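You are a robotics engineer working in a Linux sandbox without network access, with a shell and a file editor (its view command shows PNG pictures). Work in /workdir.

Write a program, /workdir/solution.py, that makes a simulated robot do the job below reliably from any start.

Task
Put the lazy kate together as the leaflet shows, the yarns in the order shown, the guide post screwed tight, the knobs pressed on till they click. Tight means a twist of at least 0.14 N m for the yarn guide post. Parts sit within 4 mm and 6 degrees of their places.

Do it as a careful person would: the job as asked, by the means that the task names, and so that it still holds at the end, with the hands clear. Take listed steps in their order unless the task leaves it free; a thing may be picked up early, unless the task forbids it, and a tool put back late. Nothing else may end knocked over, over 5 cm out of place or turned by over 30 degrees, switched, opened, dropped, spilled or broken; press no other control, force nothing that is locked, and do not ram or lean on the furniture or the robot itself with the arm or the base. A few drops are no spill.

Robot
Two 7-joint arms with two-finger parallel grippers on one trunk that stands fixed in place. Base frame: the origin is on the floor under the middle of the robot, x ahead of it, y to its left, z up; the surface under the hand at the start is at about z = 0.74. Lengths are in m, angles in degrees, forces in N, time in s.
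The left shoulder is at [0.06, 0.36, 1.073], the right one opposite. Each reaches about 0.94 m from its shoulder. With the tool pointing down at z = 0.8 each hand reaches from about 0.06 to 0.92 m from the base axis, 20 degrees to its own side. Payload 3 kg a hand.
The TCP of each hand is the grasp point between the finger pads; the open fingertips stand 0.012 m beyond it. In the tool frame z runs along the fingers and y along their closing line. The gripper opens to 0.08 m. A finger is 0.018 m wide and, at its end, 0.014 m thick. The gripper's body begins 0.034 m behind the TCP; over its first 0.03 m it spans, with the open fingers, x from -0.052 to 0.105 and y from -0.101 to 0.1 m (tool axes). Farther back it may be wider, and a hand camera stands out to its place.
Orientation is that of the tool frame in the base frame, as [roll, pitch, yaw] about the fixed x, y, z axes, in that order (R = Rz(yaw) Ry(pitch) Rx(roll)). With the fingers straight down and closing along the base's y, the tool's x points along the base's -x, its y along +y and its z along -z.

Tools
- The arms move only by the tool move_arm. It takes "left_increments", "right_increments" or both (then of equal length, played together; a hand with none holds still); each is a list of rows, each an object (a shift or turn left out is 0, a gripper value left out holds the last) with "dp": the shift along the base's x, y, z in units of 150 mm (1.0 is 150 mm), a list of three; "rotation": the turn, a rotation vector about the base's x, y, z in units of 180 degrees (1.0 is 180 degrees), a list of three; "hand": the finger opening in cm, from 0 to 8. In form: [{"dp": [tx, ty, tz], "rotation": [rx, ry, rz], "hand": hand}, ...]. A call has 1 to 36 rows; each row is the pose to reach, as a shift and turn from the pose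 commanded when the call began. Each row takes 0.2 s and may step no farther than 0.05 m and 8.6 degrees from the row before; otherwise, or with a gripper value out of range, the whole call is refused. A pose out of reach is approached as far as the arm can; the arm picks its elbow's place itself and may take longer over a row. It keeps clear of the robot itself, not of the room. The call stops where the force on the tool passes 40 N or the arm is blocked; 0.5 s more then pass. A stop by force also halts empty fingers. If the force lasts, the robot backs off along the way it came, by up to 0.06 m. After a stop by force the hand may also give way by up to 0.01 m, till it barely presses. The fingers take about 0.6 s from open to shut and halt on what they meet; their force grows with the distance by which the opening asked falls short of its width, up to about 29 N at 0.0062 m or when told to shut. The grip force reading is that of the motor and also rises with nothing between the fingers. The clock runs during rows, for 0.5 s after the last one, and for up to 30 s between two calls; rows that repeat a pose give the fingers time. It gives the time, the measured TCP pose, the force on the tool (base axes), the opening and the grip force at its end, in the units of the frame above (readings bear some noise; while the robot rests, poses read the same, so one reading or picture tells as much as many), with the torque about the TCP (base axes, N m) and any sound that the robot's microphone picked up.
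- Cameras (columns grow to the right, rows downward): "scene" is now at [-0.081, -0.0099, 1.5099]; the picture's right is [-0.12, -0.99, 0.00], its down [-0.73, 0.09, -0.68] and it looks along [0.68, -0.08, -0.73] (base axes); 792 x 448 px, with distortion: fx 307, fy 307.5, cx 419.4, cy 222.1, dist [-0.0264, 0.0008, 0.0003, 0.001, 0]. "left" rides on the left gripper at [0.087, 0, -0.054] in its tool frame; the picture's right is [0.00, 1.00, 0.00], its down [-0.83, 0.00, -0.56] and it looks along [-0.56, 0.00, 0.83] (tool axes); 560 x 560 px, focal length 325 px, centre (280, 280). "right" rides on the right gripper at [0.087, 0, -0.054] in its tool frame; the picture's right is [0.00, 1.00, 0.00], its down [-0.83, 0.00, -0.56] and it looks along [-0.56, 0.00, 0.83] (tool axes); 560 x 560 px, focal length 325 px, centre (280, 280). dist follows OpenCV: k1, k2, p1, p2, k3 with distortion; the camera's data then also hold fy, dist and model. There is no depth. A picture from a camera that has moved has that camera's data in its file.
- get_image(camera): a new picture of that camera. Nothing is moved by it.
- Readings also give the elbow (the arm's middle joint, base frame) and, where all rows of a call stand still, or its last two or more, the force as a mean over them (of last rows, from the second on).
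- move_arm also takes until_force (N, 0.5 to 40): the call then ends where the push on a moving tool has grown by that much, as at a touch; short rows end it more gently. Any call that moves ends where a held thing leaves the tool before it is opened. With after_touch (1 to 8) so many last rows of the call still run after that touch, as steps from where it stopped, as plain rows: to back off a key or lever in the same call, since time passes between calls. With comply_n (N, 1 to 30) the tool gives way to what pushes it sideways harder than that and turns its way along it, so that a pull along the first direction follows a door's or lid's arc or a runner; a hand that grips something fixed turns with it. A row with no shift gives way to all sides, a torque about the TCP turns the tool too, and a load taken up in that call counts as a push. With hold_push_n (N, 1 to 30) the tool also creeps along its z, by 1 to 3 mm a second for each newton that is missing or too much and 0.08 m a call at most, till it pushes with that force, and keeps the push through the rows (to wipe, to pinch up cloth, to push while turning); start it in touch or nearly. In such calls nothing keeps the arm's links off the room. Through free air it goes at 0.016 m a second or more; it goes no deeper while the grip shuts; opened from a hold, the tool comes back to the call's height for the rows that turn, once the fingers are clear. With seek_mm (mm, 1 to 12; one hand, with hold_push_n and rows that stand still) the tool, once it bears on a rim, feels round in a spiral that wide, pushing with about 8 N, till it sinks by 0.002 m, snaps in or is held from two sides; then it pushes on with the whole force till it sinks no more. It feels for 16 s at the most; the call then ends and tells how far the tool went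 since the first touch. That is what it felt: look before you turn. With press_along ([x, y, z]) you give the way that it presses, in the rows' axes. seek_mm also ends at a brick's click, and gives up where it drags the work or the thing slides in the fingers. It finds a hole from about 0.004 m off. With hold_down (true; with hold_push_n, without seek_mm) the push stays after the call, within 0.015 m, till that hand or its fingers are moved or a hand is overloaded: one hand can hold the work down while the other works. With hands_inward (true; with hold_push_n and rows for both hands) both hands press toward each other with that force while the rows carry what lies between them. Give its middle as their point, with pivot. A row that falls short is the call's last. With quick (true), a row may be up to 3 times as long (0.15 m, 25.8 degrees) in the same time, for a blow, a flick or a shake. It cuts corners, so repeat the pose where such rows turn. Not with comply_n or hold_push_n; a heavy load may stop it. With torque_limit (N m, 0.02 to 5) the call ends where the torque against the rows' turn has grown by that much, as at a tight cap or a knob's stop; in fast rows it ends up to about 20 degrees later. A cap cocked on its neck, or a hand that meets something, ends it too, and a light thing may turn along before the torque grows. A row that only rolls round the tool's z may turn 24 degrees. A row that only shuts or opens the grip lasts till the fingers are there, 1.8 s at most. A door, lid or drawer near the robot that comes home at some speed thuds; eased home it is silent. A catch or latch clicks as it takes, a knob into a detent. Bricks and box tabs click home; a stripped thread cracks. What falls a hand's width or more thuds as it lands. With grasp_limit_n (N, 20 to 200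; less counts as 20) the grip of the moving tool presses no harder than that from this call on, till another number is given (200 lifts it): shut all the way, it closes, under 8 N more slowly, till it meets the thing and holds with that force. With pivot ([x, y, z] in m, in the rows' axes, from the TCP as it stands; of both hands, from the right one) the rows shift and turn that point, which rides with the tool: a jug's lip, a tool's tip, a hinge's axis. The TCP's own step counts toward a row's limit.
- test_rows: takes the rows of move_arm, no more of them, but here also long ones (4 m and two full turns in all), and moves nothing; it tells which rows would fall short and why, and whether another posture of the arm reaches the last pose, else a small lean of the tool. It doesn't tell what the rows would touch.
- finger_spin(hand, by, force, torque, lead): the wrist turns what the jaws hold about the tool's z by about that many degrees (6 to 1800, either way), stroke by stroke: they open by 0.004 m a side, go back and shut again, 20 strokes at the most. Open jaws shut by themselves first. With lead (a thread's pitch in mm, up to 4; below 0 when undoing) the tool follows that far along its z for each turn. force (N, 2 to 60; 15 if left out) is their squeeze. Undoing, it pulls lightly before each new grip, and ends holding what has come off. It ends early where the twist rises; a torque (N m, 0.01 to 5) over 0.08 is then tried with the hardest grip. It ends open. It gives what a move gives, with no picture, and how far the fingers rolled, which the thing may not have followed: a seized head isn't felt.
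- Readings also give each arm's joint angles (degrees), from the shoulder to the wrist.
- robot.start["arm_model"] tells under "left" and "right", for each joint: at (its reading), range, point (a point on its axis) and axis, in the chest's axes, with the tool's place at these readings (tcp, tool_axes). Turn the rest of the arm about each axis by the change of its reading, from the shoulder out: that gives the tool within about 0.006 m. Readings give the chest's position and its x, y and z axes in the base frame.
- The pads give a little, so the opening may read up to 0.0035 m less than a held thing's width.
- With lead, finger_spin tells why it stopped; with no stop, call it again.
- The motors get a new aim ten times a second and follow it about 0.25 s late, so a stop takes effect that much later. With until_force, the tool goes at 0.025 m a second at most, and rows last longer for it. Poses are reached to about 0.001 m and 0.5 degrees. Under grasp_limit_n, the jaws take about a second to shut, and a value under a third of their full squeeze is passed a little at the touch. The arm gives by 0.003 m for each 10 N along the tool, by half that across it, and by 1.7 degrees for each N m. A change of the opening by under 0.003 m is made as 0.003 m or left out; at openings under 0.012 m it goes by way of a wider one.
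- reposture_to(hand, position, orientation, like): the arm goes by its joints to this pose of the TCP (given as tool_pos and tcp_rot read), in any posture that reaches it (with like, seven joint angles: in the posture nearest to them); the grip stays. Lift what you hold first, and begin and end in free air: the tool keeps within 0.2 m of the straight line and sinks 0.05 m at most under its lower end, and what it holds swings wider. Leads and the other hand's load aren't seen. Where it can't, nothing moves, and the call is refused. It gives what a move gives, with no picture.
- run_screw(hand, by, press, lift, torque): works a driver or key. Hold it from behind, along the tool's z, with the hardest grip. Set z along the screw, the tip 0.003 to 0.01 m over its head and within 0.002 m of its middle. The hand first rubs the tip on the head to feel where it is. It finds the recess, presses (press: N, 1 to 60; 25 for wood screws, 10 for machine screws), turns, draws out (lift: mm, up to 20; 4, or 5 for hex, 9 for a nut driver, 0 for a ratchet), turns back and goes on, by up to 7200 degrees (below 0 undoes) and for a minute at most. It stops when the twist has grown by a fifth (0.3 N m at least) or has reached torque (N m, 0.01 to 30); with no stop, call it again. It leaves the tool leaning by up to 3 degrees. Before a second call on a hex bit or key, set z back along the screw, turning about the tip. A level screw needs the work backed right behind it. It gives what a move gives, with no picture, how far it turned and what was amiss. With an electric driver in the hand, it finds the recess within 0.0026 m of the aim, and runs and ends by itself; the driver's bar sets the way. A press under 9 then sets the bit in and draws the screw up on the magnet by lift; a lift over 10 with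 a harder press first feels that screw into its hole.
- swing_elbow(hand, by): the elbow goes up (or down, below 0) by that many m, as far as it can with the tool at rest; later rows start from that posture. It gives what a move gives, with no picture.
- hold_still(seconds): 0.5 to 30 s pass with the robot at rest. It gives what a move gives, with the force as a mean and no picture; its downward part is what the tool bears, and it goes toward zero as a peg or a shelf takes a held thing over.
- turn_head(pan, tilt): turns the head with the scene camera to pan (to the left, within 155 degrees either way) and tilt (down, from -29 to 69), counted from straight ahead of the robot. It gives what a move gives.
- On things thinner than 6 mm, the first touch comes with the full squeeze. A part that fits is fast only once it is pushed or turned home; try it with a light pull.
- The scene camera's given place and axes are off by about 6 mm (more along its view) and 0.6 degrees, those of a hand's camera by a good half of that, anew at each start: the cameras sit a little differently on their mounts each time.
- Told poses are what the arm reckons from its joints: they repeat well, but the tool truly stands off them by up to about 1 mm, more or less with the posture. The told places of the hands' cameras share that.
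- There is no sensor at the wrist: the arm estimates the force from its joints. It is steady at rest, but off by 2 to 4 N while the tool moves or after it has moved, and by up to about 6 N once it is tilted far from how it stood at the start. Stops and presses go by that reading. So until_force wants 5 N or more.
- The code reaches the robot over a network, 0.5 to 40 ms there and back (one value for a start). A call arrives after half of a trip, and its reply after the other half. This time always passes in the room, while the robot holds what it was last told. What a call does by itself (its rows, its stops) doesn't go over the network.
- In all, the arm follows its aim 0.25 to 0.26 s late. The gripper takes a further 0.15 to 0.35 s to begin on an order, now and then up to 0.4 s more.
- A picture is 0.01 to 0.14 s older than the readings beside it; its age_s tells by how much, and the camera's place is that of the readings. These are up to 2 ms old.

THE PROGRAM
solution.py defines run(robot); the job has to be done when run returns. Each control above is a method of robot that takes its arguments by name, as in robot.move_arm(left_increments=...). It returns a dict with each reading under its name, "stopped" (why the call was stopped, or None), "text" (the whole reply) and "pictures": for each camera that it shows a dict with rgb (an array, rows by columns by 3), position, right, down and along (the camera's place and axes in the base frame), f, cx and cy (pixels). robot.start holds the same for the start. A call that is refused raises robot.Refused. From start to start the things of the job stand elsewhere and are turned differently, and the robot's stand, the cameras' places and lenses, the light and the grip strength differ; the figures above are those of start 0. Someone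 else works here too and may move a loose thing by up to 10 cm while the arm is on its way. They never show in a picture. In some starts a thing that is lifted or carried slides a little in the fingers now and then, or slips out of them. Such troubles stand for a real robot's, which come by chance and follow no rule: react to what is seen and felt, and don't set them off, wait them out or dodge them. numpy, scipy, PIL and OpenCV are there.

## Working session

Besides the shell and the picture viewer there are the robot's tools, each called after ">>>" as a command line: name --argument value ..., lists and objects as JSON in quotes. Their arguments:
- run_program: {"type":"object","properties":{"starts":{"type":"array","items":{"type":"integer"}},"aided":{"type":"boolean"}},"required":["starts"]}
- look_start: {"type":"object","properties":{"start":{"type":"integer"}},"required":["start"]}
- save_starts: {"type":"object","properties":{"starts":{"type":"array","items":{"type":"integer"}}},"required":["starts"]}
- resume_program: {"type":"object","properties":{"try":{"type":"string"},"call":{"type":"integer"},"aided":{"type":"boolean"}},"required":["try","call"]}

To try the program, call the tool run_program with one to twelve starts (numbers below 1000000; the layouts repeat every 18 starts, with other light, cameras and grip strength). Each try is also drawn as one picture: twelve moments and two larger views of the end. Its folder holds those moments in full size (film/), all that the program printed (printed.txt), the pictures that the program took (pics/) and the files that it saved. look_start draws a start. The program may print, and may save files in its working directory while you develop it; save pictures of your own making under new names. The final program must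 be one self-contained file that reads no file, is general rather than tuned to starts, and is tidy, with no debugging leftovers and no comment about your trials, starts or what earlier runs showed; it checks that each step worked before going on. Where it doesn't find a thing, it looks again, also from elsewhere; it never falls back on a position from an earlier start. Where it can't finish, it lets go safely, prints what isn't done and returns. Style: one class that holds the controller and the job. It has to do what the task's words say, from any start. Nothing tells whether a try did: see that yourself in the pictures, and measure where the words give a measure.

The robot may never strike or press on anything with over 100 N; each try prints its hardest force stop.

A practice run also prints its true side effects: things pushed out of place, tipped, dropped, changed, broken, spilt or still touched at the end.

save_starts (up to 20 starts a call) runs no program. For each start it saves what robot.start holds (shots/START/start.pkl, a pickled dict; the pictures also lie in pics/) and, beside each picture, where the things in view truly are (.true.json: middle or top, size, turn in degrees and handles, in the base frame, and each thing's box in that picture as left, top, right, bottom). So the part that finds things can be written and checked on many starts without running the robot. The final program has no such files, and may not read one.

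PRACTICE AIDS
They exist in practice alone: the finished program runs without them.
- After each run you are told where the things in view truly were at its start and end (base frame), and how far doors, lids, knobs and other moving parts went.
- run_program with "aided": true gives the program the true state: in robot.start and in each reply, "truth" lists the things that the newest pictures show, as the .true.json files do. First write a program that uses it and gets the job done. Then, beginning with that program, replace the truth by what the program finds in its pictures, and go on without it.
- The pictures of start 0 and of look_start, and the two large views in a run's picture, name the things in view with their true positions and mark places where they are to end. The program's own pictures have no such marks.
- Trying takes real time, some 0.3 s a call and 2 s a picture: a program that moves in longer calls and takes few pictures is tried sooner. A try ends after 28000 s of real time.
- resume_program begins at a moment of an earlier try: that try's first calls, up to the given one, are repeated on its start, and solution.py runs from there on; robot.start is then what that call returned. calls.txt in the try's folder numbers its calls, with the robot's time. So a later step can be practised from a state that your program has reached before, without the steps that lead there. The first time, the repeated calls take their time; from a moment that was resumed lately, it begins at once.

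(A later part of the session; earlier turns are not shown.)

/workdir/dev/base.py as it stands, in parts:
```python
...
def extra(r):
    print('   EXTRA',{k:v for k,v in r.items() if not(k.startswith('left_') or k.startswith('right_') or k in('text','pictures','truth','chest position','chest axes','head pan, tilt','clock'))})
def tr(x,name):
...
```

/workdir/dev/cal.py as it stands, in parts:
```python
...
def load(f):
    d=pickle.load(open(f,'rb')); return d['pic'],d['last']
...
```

View /workdir/dev/o.png

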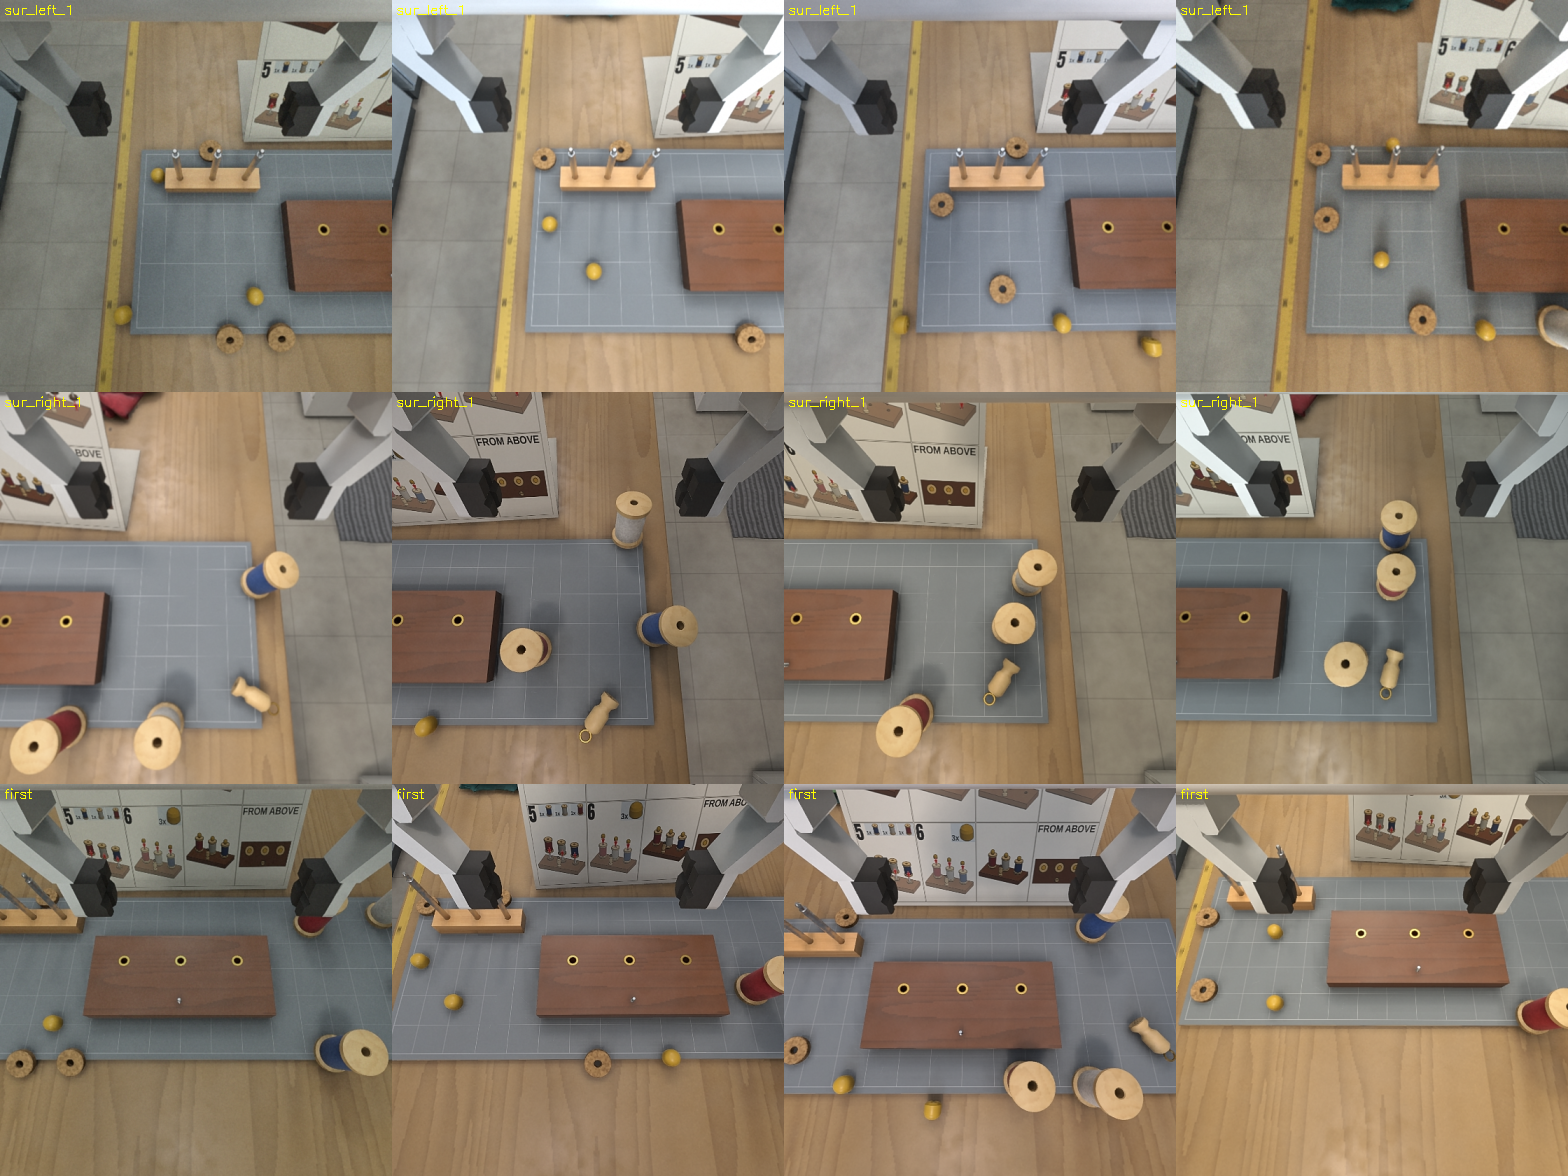

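```bash
mkdir -p /workdir/src; cd /workdir; cat > src/a_head.py <<'E'
"""Assemble a lazy kate: guide post, spindles, cork pads, yarn bobbins and end knobs.

Each hand camera is calibrated on the brass bushes of the base. All loose parts are solids of
revolution, and are measured by fitting their outlines to the edges in the pictures, on the table
as well as in the fingers. Lengths are in m and angles in degrees unless a name says otherwise.
"""
from itertools import combinations, permutations, product
from types import SimpleNamespace as Record

import cv2
import numpy as np
from scipy.ndimage import maximum_filter
from scipy.optimize import least_squares
from scipy.spatial.transform import Rotation

MM = 0.001
UP = np.array([0.0, 0.0, 1.0])
TABLE_Z = 0.74

# ---------------------------------------------------------------------------- the kit
# The base's frame: origin in the middle of its top, x away from the stud, y to the left.
BASE_HALF = np.array([70.0, 150.0]) * MM
BASE_HEIGHT = 30 * MM
BUSHES = np.array([[21.0, 95.0, 0.0], [21.0, 0.0, 0.0], [21.0, -95.0, 0.0]]) * MM
BUSH_RADIUS = 9 * MM
STUD = np.array([-49.0, 0.0, 0.0]) * MM
BOARD_HALF = np.array([155.0, 400.0]) * MM
BOARD_HEIGHT = 8 * MM


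def solid(profile, **facts):
    """A solid of revolution from (radius, height) corners in mm, listed from its foot outward."""
    corners = np.array(profile, float) * MM
    run = np.roll(corners, -1, axis=0) - corners
    normals = np.c_[run[:, 1], -run[:, 0]] / np.linalg.norm(run, axis=1)[:, None]
    cell = 0.25 * MM
    size = np.ceil(corners.max(axis=0) / cell).astype(int) + 1
    section = np.zeros((size[1], size[0]), np.uint8)
    cv2.fillPoly(section, [np.round(corners / cell).astype(np.int32)], 1)
    return Record(corners=corners, normals=normals, section=section, cell=cell,
                  radius=corners[:, 0].max(), height=corners[:, 1].max(), **facts)


KINDS = {
    "post": solid([(3, 0), (14, 0), (14, 7), (9, 13), (9, 18), (13, 25), (13, 50), (9, 55),
                   (0, 55), (0, 12), (3, 12)]),
    "spindle": solid([(0, 0), (4, 0), (5, 1), (5, 115), (4.2, 116), (2.9, 116), (2.9, 122.5),
                      (3.4, 124), (2.2, 127), (0, 127)]),
    "pad": solid([(6.5, 0), (21, 0), (21, 9), (6.5, 9)]),
    "bobbin": solid([(6, 0), (28, 0), (28, 7), (22.5, 7), (22.5, 73), (28, 73), (28, 80), (6, 80)]),
    "knob": solid([(4, 0), (9, 0), (12.5, 4), (12.5, 14), (11, 18), (7.5, 21), (3, 22.3), (0, 22.3),
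                   (0, 13), (4, 13)]),
}
E
cat > src/b_geom.py <<'E'


# ---------------------------------------------------------------------------- geometry
def unit(v):
    return v / np.maximum(np.linalg.norm(v, axis=-1, keepdims=True), 1e-12)


def turn(axis, degrees):
    return Rotation.from_euler(axis, degrees, degrees=True).as_matrix()


def angle_between(a, b):
    return np.degrees(np.arccos(np.clip(unit(a) @ unit(b), -1.0, 1.0)))


def turn_onto(a, b):
    """The shortest rotation that takes direction a to direction b."""
    about = np.cross(a, b)
    if np.linalg.norm(about) < 1e-9:
        about = np.cross(a, [0.6, 0.8, 0.0] if abs(a[2]) > 0.5 else UP)
    return Rotation.from_rotvec(unit(about) * angle_between(a, b), degrees=True).as_matrix()


def heading(v):
    return np.degrees(np.arctan2(v[1], v[0]))


def pose(position, axes=None):
    return Record(p=np.array(position, float), R=np.eye(3) if axes is None else np.array(axes))


def to_world(frame, points):
    return frame.p + np.asarray(points) @ frame.R.T


def to_local(frame, points):
    return (np.asarray(points) - frame.p) @ frame.R


def circle(radius, height, count):
    """Points of a level circle about the z axis, and its tangents there."""
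    a = np.arange(count) * 2 * np.pi / count
    return (np.c_[radius * np.cos(a), radius * np.sin(a), np.full(count, height)],
            np.c_[-np.sin(a), np.cos(a), np.zeros(count)])


def segment(a, b, spacing):
    """Points along a straight edge, and its tangents there."""
    a, b = np.asarray(a, float), np.asarray(b, float)
    count = max(1, round(np.linalg.norm(b - a) / spacing))
    return a + np.outer((np.arange(count) + 0.5) / count, b - a), np.tile(unit(b - a), (count, 1))


def rectangle(half, spacing):
    corners = np.array([[1, 1, 0], [-1, 1, 0], [-1, -1, 0], [1, -1, 0]]) * np.r_[half, 0.0]
    return joined([segment(corners[i - 1], corners[i], spacing) for i in range(4)])


def joined(edges):
    return np.vstack([e[0] for e in edges]), np.vstack([e[1] for e in edges])


def inside(shape, points):
    """Which points, given from the middle of a solid, lie within it."""
    r = np.round(np.hypot(points[..., 0], points[..., 1]) / shape.cell).astype(int)
    h = np.round((points[..., 2] + shape.height / 2) / shape.cell).astype(int)
    rows, columns = shape.section.shape
    return (h >= 0) & (h < rows) & (r < columns) & (shape.section[h % rows, r % columns] > 0)


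def unhidden(shape, points, eye):
    """Which points on a solid are not hidden from the eye by the solid itself."""
    steps = np.arange(1.5 * MM, max(shape.height, 2 * shape.radius), 1.5 * MM)
    rays = points[:, None] + unit(eye - points)[:, None] * steps[:, None]
    return ~inside(shape, rays).any(axis=1)


def outline(shape, eye, spacing=2 * MM):
    """The silhouette and the sharp rims of a solid as seen from the eye, all from its middle."""
    corners = shape.corners - [0.0, shape.height / 2]
    distance, bearing = np.hypot(eye[0], eye[1]), np.arctan2(eye[1], eye[0])
    points, tangents, outward = [], [], []
    for i, (r, h) in enumerate(corners):
        before, after = shape.normals[i - 1], shape.normals[i]
        if r > 0:
            ring, along = circle(r, h, max(12, round(2 * np.pi * r / spacing)))
            radial = ring * [1, 1, 0] / r
            sight = np.c_[((eye - ring) * radial).sum(axis=1), np.full(len(ring), eye[2] - h)]
            faces = np.c_[sight @ before > 0, sight @ after > 0]
            convex = before[0] * after[1] - before[1] * after[0] > 0
            sharp = before @ after < 0.5
            keep = (faces.all(axis=1) & sharp) | (faces.any(axis=1) & ~faces.all(axis=1) & convex)
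            mean = unit(before + after)
            points.append(ring[keep])
            tangents.append(along[keep])
            outward.append((radial * mean[0] + UP * mean[1])[keep])
        r2, h2 = corners[(i + 1) % len(corners)]
        if after[0] > 0.05 and r + r2 > 0:
            cosine = (r - after[1] * (eye[2] - h) / after[0]) / max(distance, 1e-9)
            for side in (-1, 1) if abs(cosine) < 1 else ():
                a = bearing + side * np.arccos(cosine)
                radial = np.array([np.cos(a), np.sin(a), 0.0])
                line, along = segment(radial * r + UP * h, radial * r2 + UP * h2, spacing)
                points.append(line)
                tangents.append(along)
                outward.append(np.tile(radial * after[0] + UP * after[1], (len(line), 1)))
    points, tangents, outward = np.vstack(points), np.vstack(tangents), np.vstack(outward)
    keep = unhidden(shape, points + outward * 0.5 * MM, eye)
    return points[keep], tangents[keep]
E
cat > src/c_view.py <<'E'


# ---------------------------------------------------------------------------- pictures
def remounted(told, mount):
    """A camera's pose, corrected by a shift and a rotation vector in its own axes."""
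    return pose(to_world(told, mount[:3]), told.R @ Rotation.from_rotvec(mount[3:]).as_matrix())


def make_view(picture, mount):
    """A picture with its camera, and its gradients of brightness and of colour."""
    u, _, vt = np.linalg.svd(np.c_[picture["right"], picture["down"], picture["along"]])
    told = pose(picture["position"], u @ vt)
    rgb = np.asarray(picture["rgb"], np.float32)
    smooth = cv2.GaussianBlur(rgb, (0, 0), 0.8)
    grey = smooth.mean(axis=2)
    logs = np.log(cv2.GaussianBlur(rgb, (0, 0), 1.1) + 12.0)
    channels = np.dstack([grey, logs[..., 0] - logs[..., 1], logs[..., 1] - logs[..., 2]])
    gain = np.dstack([1.0 / (cv2.GaussianBlur(grey, (0, 0), 4.0) + 20.0),
                      np.full_like(grey, 2.0), np.full_like(grey, 1.5)])
    gx, gy = (cv2.Sobel(channels, cv2.CV_32F, *d, ksize=3, scale=0.125) * gain
              for d in ((1, 0), (0, 1)))
    return Record(told=told, camera=remounted(told, mount), f=picture["f"], rgb=smooth, logs=logs,
                  centre=np.array([picture["cx"], picture["cy"]]), gx=gx, gy=gy,
                  free=np.ones(grey.shape, np.float32))


def project(view, points, camera=None):
    local = to_local(camera or view.camera, points)
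    return local[..., :2] / np.maximum(local[..., 2:], 1e-4) * view.f + view.centre


def on_level(view, pixels, z):
    """Where the rays through these pixels meet the level plane at height z."""
    rays = np.c_[(pixels - view.centre) / view.f, np.ones(len(pixels))] @ view.camera.R.T
    return view.camera.p + rays * ((z - view.camera.p[2]) / np.minimum(rays[:, 2:], -1e-6))


def sample(image, pixels, outside=0.0):
    """Bilinear samples of an image at an array of pixels."""
    flat = pixels.reshape(-1, 2).astype(np.float32)
    padded = np.zeros((-(-max(len(flat), 1) // 1024) * 1024, 2), np.float32)
    padded[:len(flat)] = flat
    values = cv2.remap(image, padded.reshape(-1, 1024, 2), None, cv2.INTER_LINEAR,
                       borderValue=(outside,) * 4)
    return values.reshape(len(padded), -1)[:len(flat)].reshape(pixels.shape[:-1] + image.shape[2:])


def in_sight(view, points):
    """Which points fall within the picture and clear of the hand."""
    return sample(view.free, project(view, points)) > 0.99


def image_edges(view, points, tangents):
    """Pixels and unit normals of edges in the picture."""
    pixels = project(view, points)
    along = unit(project(view, points + 0.2 * MM * tangents) - pixels)
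    return pixels, np.stack([along[..., 1], -along[..., 0]], axis=-1)


def edge_strength(view, pixels, normals):
    """How well the picture shows an edge with these normals at these pixels, from 0 to 1."""
    gx, gy = sample(view.gx, pixels), sample(view.gy, pixels)
    across = ((gx * normals[..., :1] + gy * normals[..., 1:]) ** 2).sum(axis=-1)
    along = (gx * gx + gy * gy).sum(axis=-1) - across
    size = np.sqrt(np.maximum(across - 2.0 * along, 0.0))
    return size / (size + 0.035)


def fit_edges(edges_of, start, views, slack, reaches=(5.0, 3.0, 2.0, 1.5, 1.5), prior=None):
    """Move a model until its edges lie on those of the pictures.

    edges_of(eye) gives the model's edges in its own frame. slack is how far it may be expected to
    be from the prior pose: along, then about, the columns of slack's frame (m and degrees).
    """
    prior = prior or start
    now = pose(start.p, start.R)
    frame, spread = slack
    both = np.kron(np.eye(2), frame)
    stiffness = both @ np.diag(np.r_[spread[:3], np.radians(spread[3:])] ** -2.0) @ both.T
    for reach in reaches:
        rows, gaps, weights = [np.zeros((0, 6))], [np.zeros(0)], [np.zeros(0)]
        for view in views:
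            points, tangents = edges_of(to_local(now, view.camera.p))
            points, tangents = to_world(now, points), tangents @ now.R.T
            seen = in_sight(view, points)
            points, tangents = points[seen], tangents[seen]
            pixels, normals = image_edges(view, points, tangents)
            offsets = np.arange(-1.6 * reach - 0.5, 1.6 * reach + 0.6, 0.5)
            strength = edge_strength(view, pixels[:, None] + offsets[:, None] * normals[:, None],
                                     normals[:, None])
            left, middle, right = strength[:, :-2], strength[:, 1:-1], strength[:, 2:]
            merit = middle * np.exp(-0.5 * (offsets[1:-1] / reach) ** 2)
            merit[(middle < left) | (middle < right)] = 0.0
            best = (np.arange(len(points)), merit.argmax(axis=1))
            bend = np.maximum(2 * middle[best] - left[best] - right[best], 1e-6)
            gaps.append(offsets[1:-1][best[1]]
                        + np.clip(0.25 * (right[best] - left[best]) / bend, -0.25, 0.25))
            weights.append(np.where(merit[best] > 0, middle[best], 0.0) ** 2)
            local = to_local(view.camera, points)
            pull = np.c_[normals, -(normals * local[:, :2]).sum(axis=1) / local[:, 2]]
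            pull = pull @ view.camera.R.T * view.f / local[:, 2:]
            rows.append(np.c_[pull, np.cross(points - now.p, pull)])
        rows, gaps, weights = np.vstack(rows), np.concatenate(gaps), np.concatenate(weights)
        astray = np.r_[now.p - prior.p, Rotation.from_matrix(now.R @ prior.R.T).as_rotvec()]
        step = np.zeros(6)
        for scale in np.geomspace(reach, max(0.6, reach / 3), 4):
            trust = weights / (1 + ((gaps - rows @ step) / scale) ** 2) ** 2
            step = np.linalg.solve(rows.T * trust @ rows + stiffness,
                                   rows.T @ (trust * gaps) - stiffness @ astray)
        now = pose(now.p + step[:3], Rotation.from_rotvec(step[3:]).as_matrix() @ now.R)
    now.count = len(gaps)
    agreement = np.sqrt(weights) * np.exp(-0.5 * ((gaps - rows @ step) / 0.7) ** 2)
    now.score = agreement.sum() / max(len(gaps), 15)
    return now


def level_grid(middle, half, z, cell):
    """A grid of points on a level plane: rows run along x, columns along y."""
    xs, ys = (np.arange(m - h, m + h, cell) for m, h in zip(middle[:2], half))
    return np.dstack(np.meshgrid(xs, ys, [z], indexing="ij"))


def peaks(score, floor, size, most):
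    """Indices of the highest local maxima of a map."""
    found = np.argwhere((score == maximum_filter(score, size)) & (score > floor))
    return [tuple(i) for i in found[np.argsort(-score[tuple(found.T)])][:most]]


def find_bushes(view, middle, half):
    """The middles of the three brass bushes near a point on the base's top, or None."""
    cell = 0.75 * MM
    grid = level_grid(middle, half, middle[2], cell)
    pixels = project(view, grid)
    green = sample(np.ascontiguousarray(view.logs[..., 1]), pixels)
    radius = np.hypot(*np.mgrid[-20:21, -20:21]) * cell / MM

    def band(low, high):
        kernel = ((radius >= low) & (radius < high)).astype(np.float32)
        return cv2.filter2D(green, -1, kernel / kernel.sum())

    brass = band(6.0, 8.5)
    score = np.minimum(brass - band(10.5, 14.0), 0.5 * (brass - band(0.0, 4.0)))
    score *= cv2.erode(sample(view.free, pixels), np.ones((25, 25))) > 0.99
    pitch, best = np.linalg.norm(BUSHES[0] - BUSHES[1]), (0.0, None)
    for trio in combinations(peaks(score, 0.05, 15, 12), 3):
        for a, b, c in (trio, trio[1:] + trio[:1], trio[2:] + trio[:2]):
            straight = np.linalg.norm(grid[a] + grid[c] - 2 * grid[b]) < 5 * MM
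            spaced = abs(np.linalg.norm(grid[a] - grid[c]) / (2 * pitch) - 1) < 0.07
            if straight and spaced and score[a] + score[b] + score[c] > best[0]:
                best = (score[a] + score[b] + score[c], [grid[a], grid[b], grid[c]])
    if best[1] is None:
        return None
    slack = (np.eye(3), [3 * MM, 3 * MM, 0.01 * MM, 0.01, 0.01, 0.01])
    rings = [fit_edges(lambda eye: circle(BUSH_RADIUS, 0.0, 48), pose(p), [view], slack,
                       (2.0, 1.5, 1.5)).p for p in best[1]]
    return np.array(rings if rings[0][1] > rings[2][1] else rings[::-1])


def calibrate(views, pixels, base):
    """The camera's correction and the base's pose that explain the bushes in several views."""
    def misses(x):
        bushes = to_world(pose(x[6:9], turn("z", x[9])), BUSHES)
        errors = [project(view, bushes, remounted(view.told, x[:6])) - seen
                  for view, seen in zip(views, pixels)]
        return np.r_[np.ravel(errors), 0.2 * x[:3] / (4 * MM), 0.2 * x[3:6] / np.radians(0.5)]

    start = np.r_[np.zeros(6), base.p, heading(base.R[:, 0])]
    fit = least_squares(misses, start, loss="soft_l1", f_scale=0.5, x_scale=[MM] * 9 + [1.0])
    return fit.x[:6], pose(fit.x[6:9], turn("z", fit.x[9])), np.sqrt(np.mean(fit.fun ** 2))
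E
cat > dev/lib.py <<'E'
import pickle,glob,sys,os,json
src=''.join(open(f).read() for f in sorted(glob.glob('/workdir/src/*.py')))
exec(compile(src,'solution','exec'))
from PIL import Image
ST=[0,1,2,3,5,6,9,11,12,13,14,16]
def D(s): return f'/workdir/runs/010_start{s}/'
def ld(f): return pickle.load(open(f,'rb'))
def mounts(s): return ld(D(s)+'mount.pk')
def vw(f,mount):
    d=ld(f); v=make_view(d['pic'],mount); v.raw=d['pic']['rgb']; v.last=d['last']; return v
def draw(view,edges_of,ps,size=200,half=None,col=(0,255,0)):
    pts,_=edges_of(to_local(ps,view.camera.p)); pts=to_world(ps,pts); uv=project(view,pts)
    c=(uv.max(0)+uv.min(0))/2; half=half or (uv.max(0)-uv.min(0)).max()*0.65
    s=size/(2*half); M=np.array([[s,0,size/2-s*c[0]],[0,s,size/2-s*c[1]]])
    im=cv2.warpAffine(view.raw,M,(size,size),flags=cv2.INTER_CUBIC)
    for q,ok in zip(uv@M[:,:2].T+M[:,2],in_sight(view,pts)):
        if ok: cv2.circle(im,(int(round(q[0]*4)),int(round(q[1]*4))),2,col,-1,cv2.LINE_8,2)
    return im
def txt(im,t,y=12): cv2.putText(im,t,(2,y),0,0.38,(255,255,255),1,cv2.LINE_AA); return im
def sheet(ims,cols,out='/workdir/dev/o.png'):
    h=max(i.shape[0] for i in ims); w=max(i.shape[1] for i in ims)
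    M=np.zeros((-(-len(ims)//cols)*h,cols*w,3),np.uint8)
    for i,a in enumerate(ims): M[i//cols*h:i//cols*h+a.shape[0],i%cols*w:i%cols*w+a.shape[1]]=a
    Image.fromarray(M).save(out)
E
cat > dev/t_cal.py <<'E'
from lib import *
import time
for s in ST:
    t0=time.time()
    v=vw(D(s)+'first.pkl',np.zeros(6)); b=find_bushes(v,np.array([0.62,-0.05,0.778]),(0.25,0.35))
    R=turn('z',heading(b[0]-b[2])-90); base=pose(b.mean(0)-R@BUSHES[1],R); out={}; msg=f'{s} '
    for h in('right','left'):
        vs,px=[],[]
        for k in range(6):
            v=vw(D(s)+f'cal_{h}_{k}.pkl',np.zeros(6)); b=find_bushes(v,to_world(base,BUSHES[1]),(0.04,0.14))
            if b is not None: vs.append(v); px.append(project(v,b))
        m,bb,rms=calibrate(vs,px,base); out[h]=m; out[h+'_base']=bb
        msg+=f"{h[0]} n{len(vs)} rms {rms:.2f} m {np.round(m[:3]*1000,1)} {np.round(np.degrees(m[3:]),2)} b {np.round(bb.p*1000,1)} {heading(bb.R[:,0]):.2f} "
    print(msg); pickle.dump(out,open(D(s)+'mount.pk','wb'))
E
cd dev; python3 t_cal.py
```

```text
0 r n6 rms 0.24 m [ 2.7  3.1 -1.2] [-0.11  0.67 -0.9 ] b [676.5 -20.9 778.3] 0.51 l n4 rms 0.18 m [-4.3 -1.7  0.3] [-0.05 -0.13 -0.2 ] b [676.2 -20.9 776.5] -0.07 
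1 r n6 rms 0.09 m [3.2 2.2 0.9] [-0.09  0.28 -0.04] b [626.1 -19.5 777.8] 0.14 l n6 rms 0.16 m [ 0.2  2.6 -3.6] [-0.21 -0.16 -0.05] b [626.  -19.  777.4] 0.12 
2 r n5 rms 0.09 m [ 1.  -0.8  0.4] [-0.39  0.01  0.04] b [576.   28.8 777. ] -0.32 l n6 rms 0.38 m [1.6 2.4 7.2] [ 0.03 -0.2   0.5 ] b [576.8  28.8 777.6] -0.49 
3 r n6 rms 0.37 m [ 1.   2.3 -3.9] [-0.31 -0.28 -0.02] b [ 625.3 -169.8  777.6] -0.01 l n5 rms 0.53 m [ 1.7 -5.4  7. ] [-0.07  0.03  0.05] b [ 626.2 -171.1  775.8] 0.10 
5 r n6 rms 0.31 m [ 0.6 -1.1  1.2] [-0.07  0.06  0.23] b [ 624.5 -120.2  777. ] -0.26 l n6 rms 0.16 m [ 2.4  0.4 -3.6] [-0.18  0.36 -0.14] b [ 624.4 -121.9  776.9] -0.10 
6 r n6 rms 0.16 m [-2.  -0.9 -4. ] [-0.49 -0.16  0.06] b [575.3 -19.9 777. ] -0.19 l n6 rms 0.13 m [-2.2 -0.1 -2.9] [ 0.24 -0.22  0.2 ] b [574.5 -20.1 777.2] -0.04 
9 r n5 rms 0.08 m [ 1.8  0.2 -0.6] [-0.25  0.14  0.24] b [575.3 -19.8 777.9] -0.18 l n5 rms 0.17 m [ 0.5  1.6 -4.4] [-0.05 -0.04 -0.02] b [575.3 -20.4 777.5] 0.14 
11 r n6 rms 0.29 m [ 1.4 -0.1  1.3] [-0.39  0.89 -0.4 ] b [ 575.6 -120.9  778.1] -0.07 l n6 rms 0.54 m [2.3 2.6 3.7] [ 0.29 -0.16  0.56] b [ 575.  -120.5  777.3] -0.87 
12 r n6 rms 0.14 m [ 4.  -0.4 -3.4] [ 0.1   0.06 -0.04] b [ 675.4 -119.4  777.3] -0.07 l n6 rms 0.15 m [ 3.9  4.1 -2.5] [ 0.16  0.48 -0.2 ] b [ 674.8 -119.6  777.6] -0.07 
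13 r n6 rms 0.17 m [ 0.1 -2.9 -3.8] [-0.21  0.17 -0.11] b [576.6 -69.7 777.7] 0.03 l n6 rms 0.31 m [-3.5  2.8 -3.5] [0.08 0.54 0.04] b [575.8 -69.3 777.2] 0.17 
14 r n5 rms 0.20 m [-5.6  3.2  5.7] [ 0.05  0.11 -0.55] b [575.8  30.  777.6] 0.63 l n6 rms 0.19 m [ 4.1 -1.4 -1.3] [-0.1   0.04 -0.48] b [574.3  28.2 777.6] 0.00 
16 r n5 rms 0.28 m [0.6 1.7 3.4] [-0.01  0.22 -0.18] b [575.1 -21.  777.1] 0.34 l n4 rms 0.13 m [ 0.1 -3.5 -4.2] [-0.17  0.18 -0.19] b [575.3 -21.1 776.7] 0.01 
```

```bash
cd /workdir; ls src dev
cd dev; cat > t_cal2.py <<'E'
from lib import *
ims=[]
for s,h in((11,'left'),(3,'left'),(0,'right'),(2,'left')):
    M=mounts(s); base=M[h+'_base']
    for k in range(6):
        v=vw(D(s)+f'cal_{h}_{k}.pkl',M[h]); b=find_bushes(v,to_world(base,BUSHES[1]),(0.04,0.14))
        if b is None: print(s,h,k,'none'); continue
        e=(b-to_world(base,BUSHES))[:,:2]*1000
        print(s,h,k,'common',np.round(e.mean(0),2),'own',np.round(e-e.mean(0),2).ravel(),v.last[h+'_tool_pos'])
        if k in (0,1,3,5):
            for q in b: ims.append(draw(v,lambda eye: circle(BUSH_RADIUS,0,24),pose(q),110))
sheet(ims,12)
E
python3 t_cal2.py
```

```text
dev:
base.py
c1.py
cal.py
crop.py
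e1.py
e2.py
e3.py
e4.py
e5.py
lay.py
lib.py
m0.png
m1.png
m2.png
mo.py
mont.py
o.png
o2.png
ortho.py
t_cal.py

src:
a_head.py
b_geom.py
c_view.py
11 left 0 common [ 0.87 -0.29] own [ 0.67  0.27 -0.1  -0.1  -0.57 -0.17] [0.5234, -0.0555, 0.9002]
11 left 1 common [-0.06 -0.33] own [ 0.02  0.29 -0.02 -0.1  -0.01 -0.19] [0.608, -0.0903, 0.9001]
11 left 2 common [-0.06  0.19] own [-0.02  0.14 -0.   -0.07  0.03 -0.08] [0.5888, -0.137, 0.9294]
11 left 3 common [0.04 0.  ] own [ 0.02 -0.09 -0.02  0.02 -0.    0.07] [0.5872, -0.1117, 0.9002]
11 left 4 common [0.1  0.14] own [ 0.05 -0.24 -0.03  0.13 -0.02  0.11] [0.6112, -0.1116, 0.9296]
11 left 5 common [-0.75 -0.46] own [ 0.12 -0.14  0.03 -0.   -0.15  0.14] [0.5676, -0.136, 0.901]
3 left 0 none
3 left 1 common [ 0.24 -0.13] own [ 0.09 -0.28 -0.04  0.   -0.05  0.27] [0.6576, -0.1402, 0.8995]
3 left 2 common [-0.54 -0.7 ] own [ 0.12  0.39 -0.02  0.07 -0.1  -0.46] [0.6021, -0.1527, 0.9301]
3 left 3 common [0.39 0.05] own [-0.03  0.68 -0.03  0.12  0.06 -0.8 ] [0.5852, -0.1148, 0.9004]
3 left 4 common [-0.26  0.03] own [ 0.17  0.19 -0.02 -0.02 -0.14 -0.17] [0.6247, -0.1284, 0.9288]
3 left 5 common [-0.23  0.21] own [ 0.24  0.13  0.01 -0.06 -0.25 -0.06] [0.6183, -0.1845, 0.9002]
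0 right 0 common [ 0.09 -0.08] own [-0.38 -0.28  0.    0.16  0.38  0.12] [0.6108, -0.0646, 0.9003]
0 right 1 common [0.06 0.26] own [-0.01 -0.19  0.01 -0.07  0.    0.26] [0.6724, 0.0015, 0.8993]
0 right 2 common [-0.19  0.01] own [ 0.02 -0.11 -0.03 -0.08  0.01  0.19] [0.7096, -0.0328, 0.9296]
0 right 3 common [ 0.1  -0.24] own [ 0.09 -0.27 -0.01  0.06 -0.08  0.21] [0.6847, -0.0254, 0.9001]
0 right 4 common [-0.21  0.21] own [ 0.04  0.24 -0.02 -0.05 -0.02 -0.19] [0.6937, -0.0015, 0.9294]
0 right 5 common [ 0.04 -0.09] own [-0.    0.19  0.03 -0.04 -0.02 -0.15] [0.7005, -0.0507, 0.8993]
2 left 0 common [ 0.27 -0.35] own [-0.07  0.2   0.01 -0.02  0.06 -0.18] [0.5131, 0.0808, 0.9003]
2 left 1 common [-0.21 -0.54] own [ 0.23  0.13 -0.04 -0.   -0.19 -0.12] [0.6023, 0.0611, 0.8999]
2 left 2 common [-0.03  0.09] own [-0.18  0.04 -0.01  0.05  0.19 -0.09] [0.5923, 0.0123, 0.9302]
2 left 3 common [ 0.13 -0.02] own [-0.28  0.03 -0.01  0.12  0.29 -0.14] [0.6069, 0.0236, 0.8999]
2 left 4 common [0.53 0.2 ] own [-0.19  0.11 -0.01  0.05  0.2  -0.16] [0.6105, 0.0416, 0.9294]
2 left 5 common [-0.05  0.05] own [-0.15 -0.1   0.01  0.03  0.14  0.07] [0.5718, 0.0109, 0.9002]
```

View /workdir/dev/o.png

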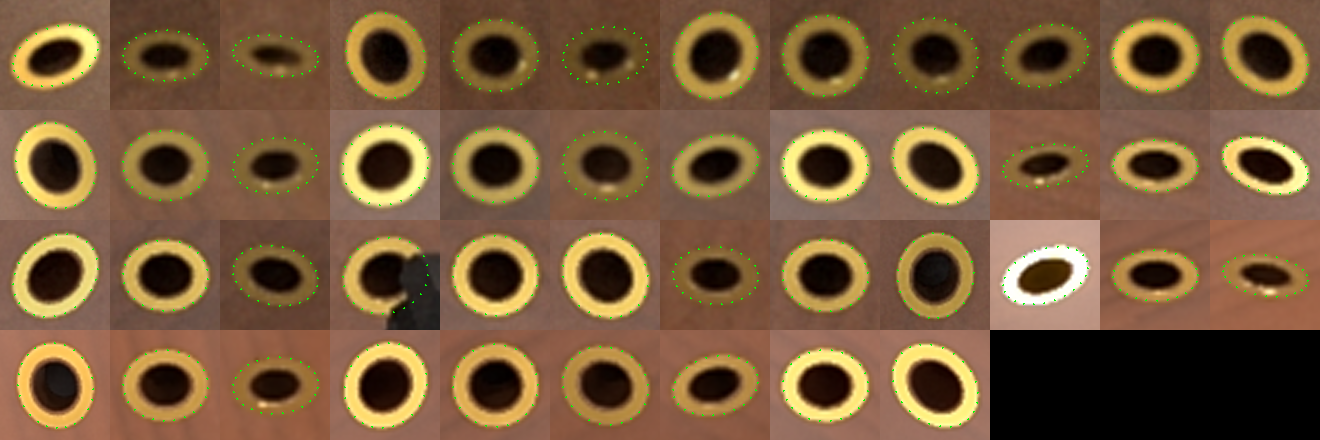

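```bash
cd /workdir; cat >> src/b_geom.py <<'E'


def hand_boxes(gap):
    """The hand as boxes (low corner, high corner) in the tool frame; the fingers come first."""
    g = gap / 2 / MM
    boxes = [[(-9, g, -9), (9, g + 15, 12)], [(-9, -g - 15, -9), (9, -g, 12)],
             [(-12, g + 7, -36), (12, g + 28, -6)], [(-12, -g - 28, -36), (12, -g - 7, -6)],
             [(-23, -102, -60), (23, 102, -34.5)],      # palm
             [(-32, -104, -110), (32, 104, -60)],       # body
             [(-53, -21, -81), (-23, 21, -42)],         # block on the body's back
             [(70, -18, -82), (108, 18, -47)],          # camera
             [(20, -10, -100), (80, 10, -62)],          # its bracket
             [(-75, -75, -150), (75, 75, -112)],        # flange and cable
             [(-60, -60, -290), (60, 60, -150)]]        # wrist
    return np.array(boxes) * MM


def box_corners(boxes):
    return np.stack([np.where(pick, boxes[:, 1], boxes[:, 0])
                     for pick in product((False, True), repeat=3)], axis=1)
E
cat >> src/c_view.py <<'E'


def mask_out(view, points, margin=5):
    """Mark the picture of a convex thing as hidden."""
    hull = cv2.convexHull(np.clip(project(view, points), -5000, 5000).round().astype(np.int32))
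    cv2.fillConvexPoly(view.free, hull, 0.0)
    cv2.polylines(view.free, [hull], True, 0.0, margin)
E
cat >> dev/lib.py <<'E'
def vwm(f,M):
    d=ld(f); h=d.get('hand') or ('left' if '_left' in f else 'right'); v=vw(f,M[h]); l=v.last
    v.tool=pose(l[h+'_tool_pos'],Rotation.from_euler('xyz',l[h+'_tcp_rot'],degrees=True).as_matrix())
    for c in box_corners(hand_boxes(l[h+'_finger_gap'])[:5]): mask_out(v,to_world(v.tool,c))
    return v
NAME={'steel':'spindle','cork':'pad','end':'knob','yarn':'post','red':'bobbin','blue':'bobbin','white':'bobbin'}
def truth_pose(t,b):
    c=np.array(t['centre']); k=NAME[t['name'].split()[0]]; tl=np.radians(t['tilt'])
    if k=='post': a=t['yaw']-90
    elif t['tilt']==90: a=t.get('ax',0)
    else:
        d=c[:2]-b[:2]-[0.02,0]; a=(0 if d[0]>0 else 180) if abs(d[0])-0.155>abs(d[1])-0.4 else (90 if d[1]>0 else -90)
    ax=np.array([np.sin(tl)*np.cos(np.radians(a)),np.sin(tl)*np.sin(np.radians(a)),np.cos(tl)])
    return k,pose(c,turn_onto(UP,ax))
def near_sets(s):
    al=ld(D(s)+'all.pkl'); b=np.array([t for t in al if 'base' in t['name']][0]['centre']); M=mounts(s)
    for h,sg in(('right',-1),('left',1)):
        parts=[t for t in al if not any(w in t['name'] for w in('base','board','leaflet')) and (t['centre'][1]-b[1]>0.03)==(sg>0)]
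        for i,t in enumerate(parts):
            f=D(s)+f"near_{h}_{t['name'].split()[0]}_{i}_"
            if os.path.exists(f+'a.pkl'): yield (t,)+truth_pose(t,b)+([f+'a.pkl',f+'b.pkl'],M)
E
cd dev; cat > t_fit.py <<'E'
from lib import *
ims=[]
for s in map(int,sys.argv[1].split(',')):
    seen={}
    for t,k,p,fs,M in near_sets(s):
        key=(k,t['tilt']>0,t['tilt']>50)
        if key in seen: continue
        seen[key]=1
        vs=[vwm(f,M) for f in fs]; e=lambda eye: outline(KINDS[k],eye)
        r=fit_edges(e,p,vs,(np.eye(3),[3*MM]*3+[5]*3))
        for v in vs[:2 if len(sys.argv)>2 else 1]: ims.append(txt(draw(v,e,r,280),f"{k} {np.round((r.p-p.p)*1000,1)} a{angle_between(r.R[:,2],p.R[:,2]):.1f} s{r.score:.2f}"))
sheet(ims,6)
E
python3 t_fit.py 6,9,14
```

```text
(no output)
```

View /workdir/dev/o.png

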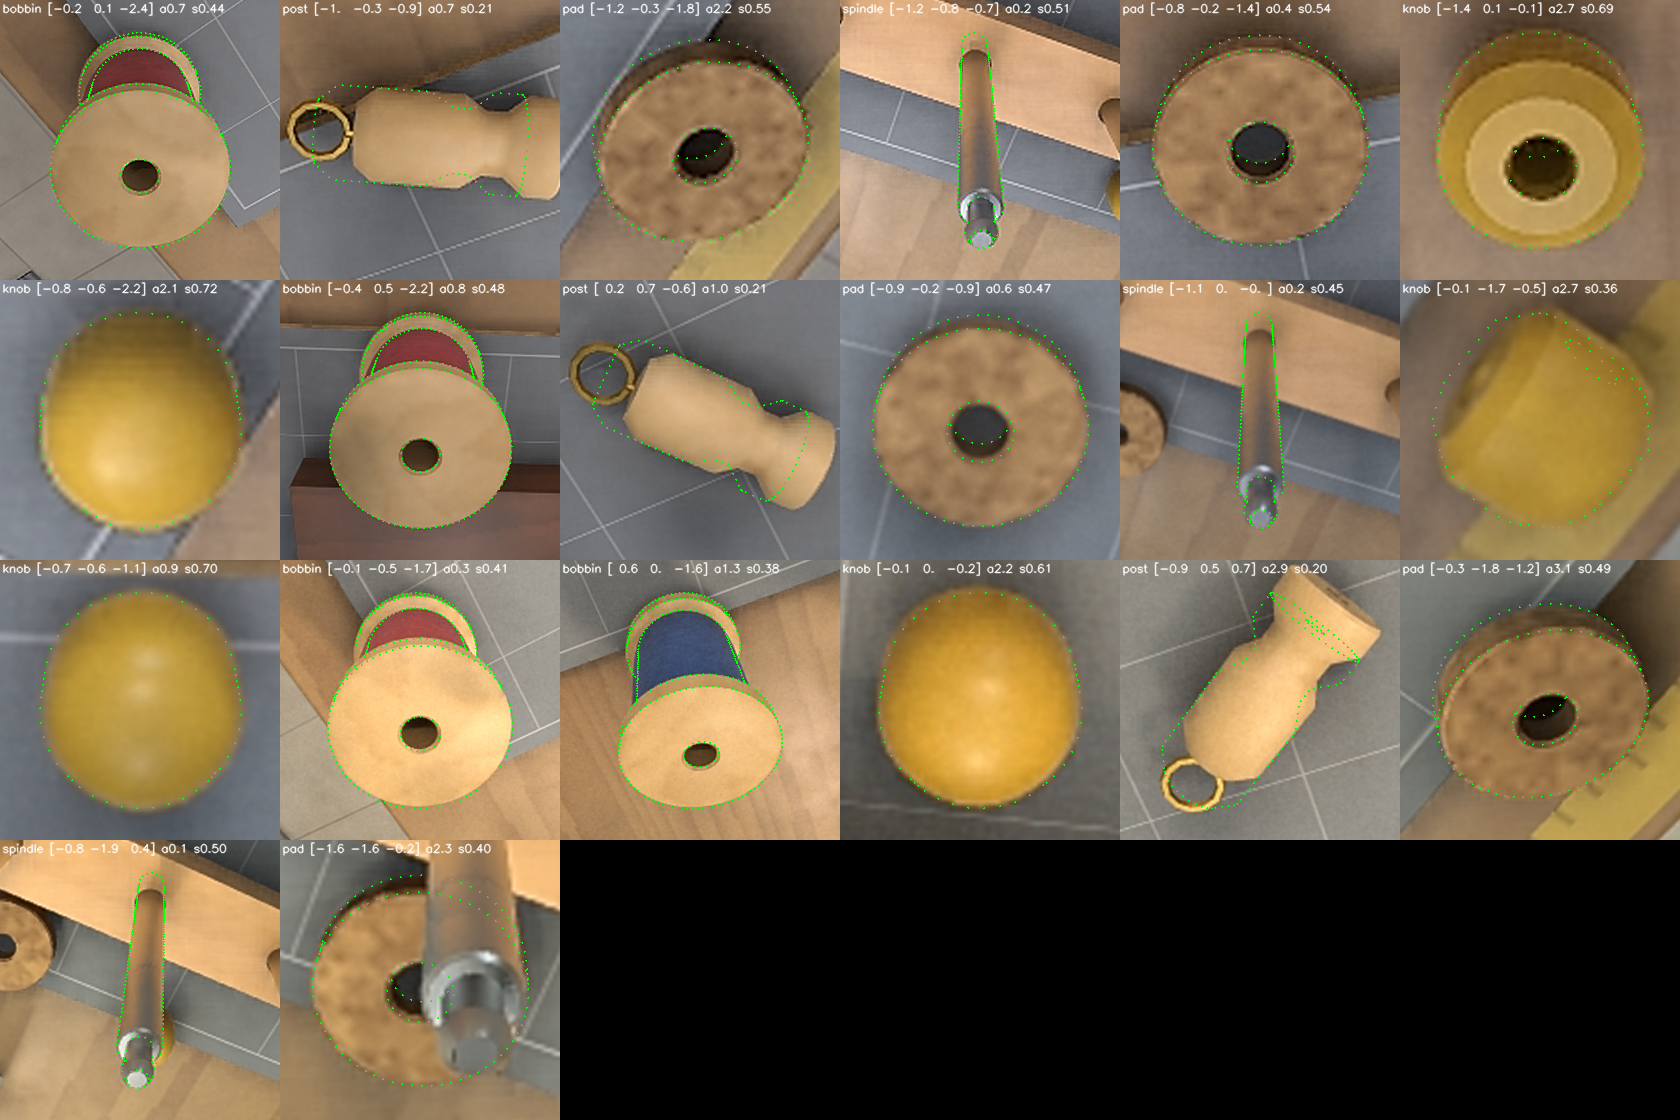

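```bash
cd /workdir/dev; sed -i 's/    return k,pose(c,turn_onto(UP,ax))/    return k,pose(c-(ax*0.010 if k=="post" else 0),turn_onto(UP,ax))/' lib.py; cat > t_prof.py <<'E'
from lib import *
PRO={
'pad':(lambda a:[(a[0],0),(a[1],0),(a[1],a[2]),(a[0],a[2])],[6,21,8.5]),
'bobbin':(lambda a:[(a[0],0),(a[1],0),(a[1],a[2]),(a[3],a[2]),(a[3],a[4]-a[2]),(a[1],a[4]-a[2]),(a[1],a[4]),(a[0],a[4])],[5.7,28,6.5,23,80]),
'post':(lambda a:[(3,0),(a[0],0),(a[0],a[1]),(a[2],a[3]),(a[2],a[4]),(a[5],a[6]),(a[5],a[7]),(a[8],a[9]),(0,a[9]),(0,12),(3,12)],[14,7,9,13,18,13,25,50,9,55]),
'knob':(lambda a:[(a[0],0),(a[1],0),(a[2],a[3]),(a[2],a[4]),(a[5],18),(a[6],20.5),(a[7],a[8]),(0,a[8]),(0,13),(a[0],13)],[4,9,12.5,4,14,11,8.3,4,22.3]),
'spindle':(lambda a:[(0,0),(4,0),(5,1),(5,a[0]-1),(a[1],a[0]),(a[2],a[0]),(a[2],a[3]),(a[4],a[3]+0.5),(a[4],a[5]),(a[6],127),(0,127)],[116,4.2,2.9,122,3.4,124,2.2])}
k=sys.argv[1]; S=[]
for s in ST:
    n=0
    for t,kk,p,fs,M in near_sets(s):
        if kk==k and not(k=='knob' and t['tilt']==90) and (n<1 or (k=='knob' and t['tilt']==180)):
            n+=1; S.append([p,[vwm(f,M) for f in fs],p])
if k=='knob':
    for t,kk,p,fs,M in near_sets(9):
        if kk==k and t['tilt']==90:
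            vs=[vwm(f,M) for f in fs]
            rs=[fit_edges(lambda e:outline(KINDS[k],e),pose(p.p,turn('z',a)@turn('y',90)),vs,(np.eye(3),[3*MM]*3+[10]*3)) for a in range(0,360,20)]
            r=max(rs,key=lambda r:r.score); print('lying',t['yaw'],heading(r.R[:,2]),np.round([x.score for x in rs],2)); S+= [[r,vs,r]]*3
f,a=PRO[k]; a=np.array(a,float)
def ev(a,keep=False):
    sh=solid(f(a)); tot=[]
    for it in S:
        r=fit_edges(lambda e:outline(sh,e),it[0],it[1],(np.eye(3),[1*MM]*3+[2]*3),(4,2,1.5) if keep else (1.5,1.5),prior=it[2]); tot.append(r.score)
        if keep: it[0]=r
    return np.mean(tot)
ev(a,True); best=ev(a)
for st in(0.6,0.4,0.2):
    for i in range(len(a)):
        for sg in(1,-1):
            imp=False
            for _ in range(5):
                b=a.copy(); b[i]+=sg*st; v=ev(b)
                if v<=best: break
                a,best,imp=b,v,True
            if imp: break
    ev(a,True); best=ev(a)
print(k,np.round(a,1),round(best,3),'dz',np.round(np.mean([(it[0].p-it[2].p)*1000 for it in S],0),2),np.round(np.std([(it[0].p-it[2].p)*1000 for it in S],0),2))
E
(OMP_NUM_THREADS=1 bash -c 'for k in pad bobbin spindle; do python3 t_prof.py $k; done' & OMP_NUM_THREADS=1 bash -c 'for k in knob post; do python3 t_prof.py $k; done'; wait)
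```

```text
pad [ 5.6 21.   6.5] 0.651 dz [-0.49 -0.48 -0.03] [0.73 0.9  0.67]
lying 1.0 92.5805332627057 [0.36 0.34 0.29 0.46 0.54 0.55 0.51 0.31 0.4  0.51 0.46 0.35 0.46 0.4
 0.4  0.35 0.26 0.32]
lying -92.0 -179.23287944454378 [0.43 0.4  0.31 0.41 0.51 0.53 0.47 0.47 0.6  0.61 0.42 0.39 0.47 0.51
 0.43 0.36 0.32 0.41]
knob [ 4.   8.4 12.1  2.8 13.8 10.6  8.3  3.2 22.3] 0.694 dz [-0.24 -0.25 -0.07] [0.63 0.64 0.61]
bobbin [ 5.5 28.   7.3 23.6 76.8] 0.561 dz [-0.36  0.04 -0.05] [0.63 0.51 0.55]
spindle [116.    3.4   2.7 124.6   3.6 124.6   2.2] 0.462 dz [-0.39 -0.67 -0.38] [0.68 0.97 0.74]
post [13.8  7.8  9.2 13.8 19.6 13.  25.6 49.8  8.4 55. ] 0.668 dz [-0.3   0.13 -0.41] [0.61 0.72 0.51]
```

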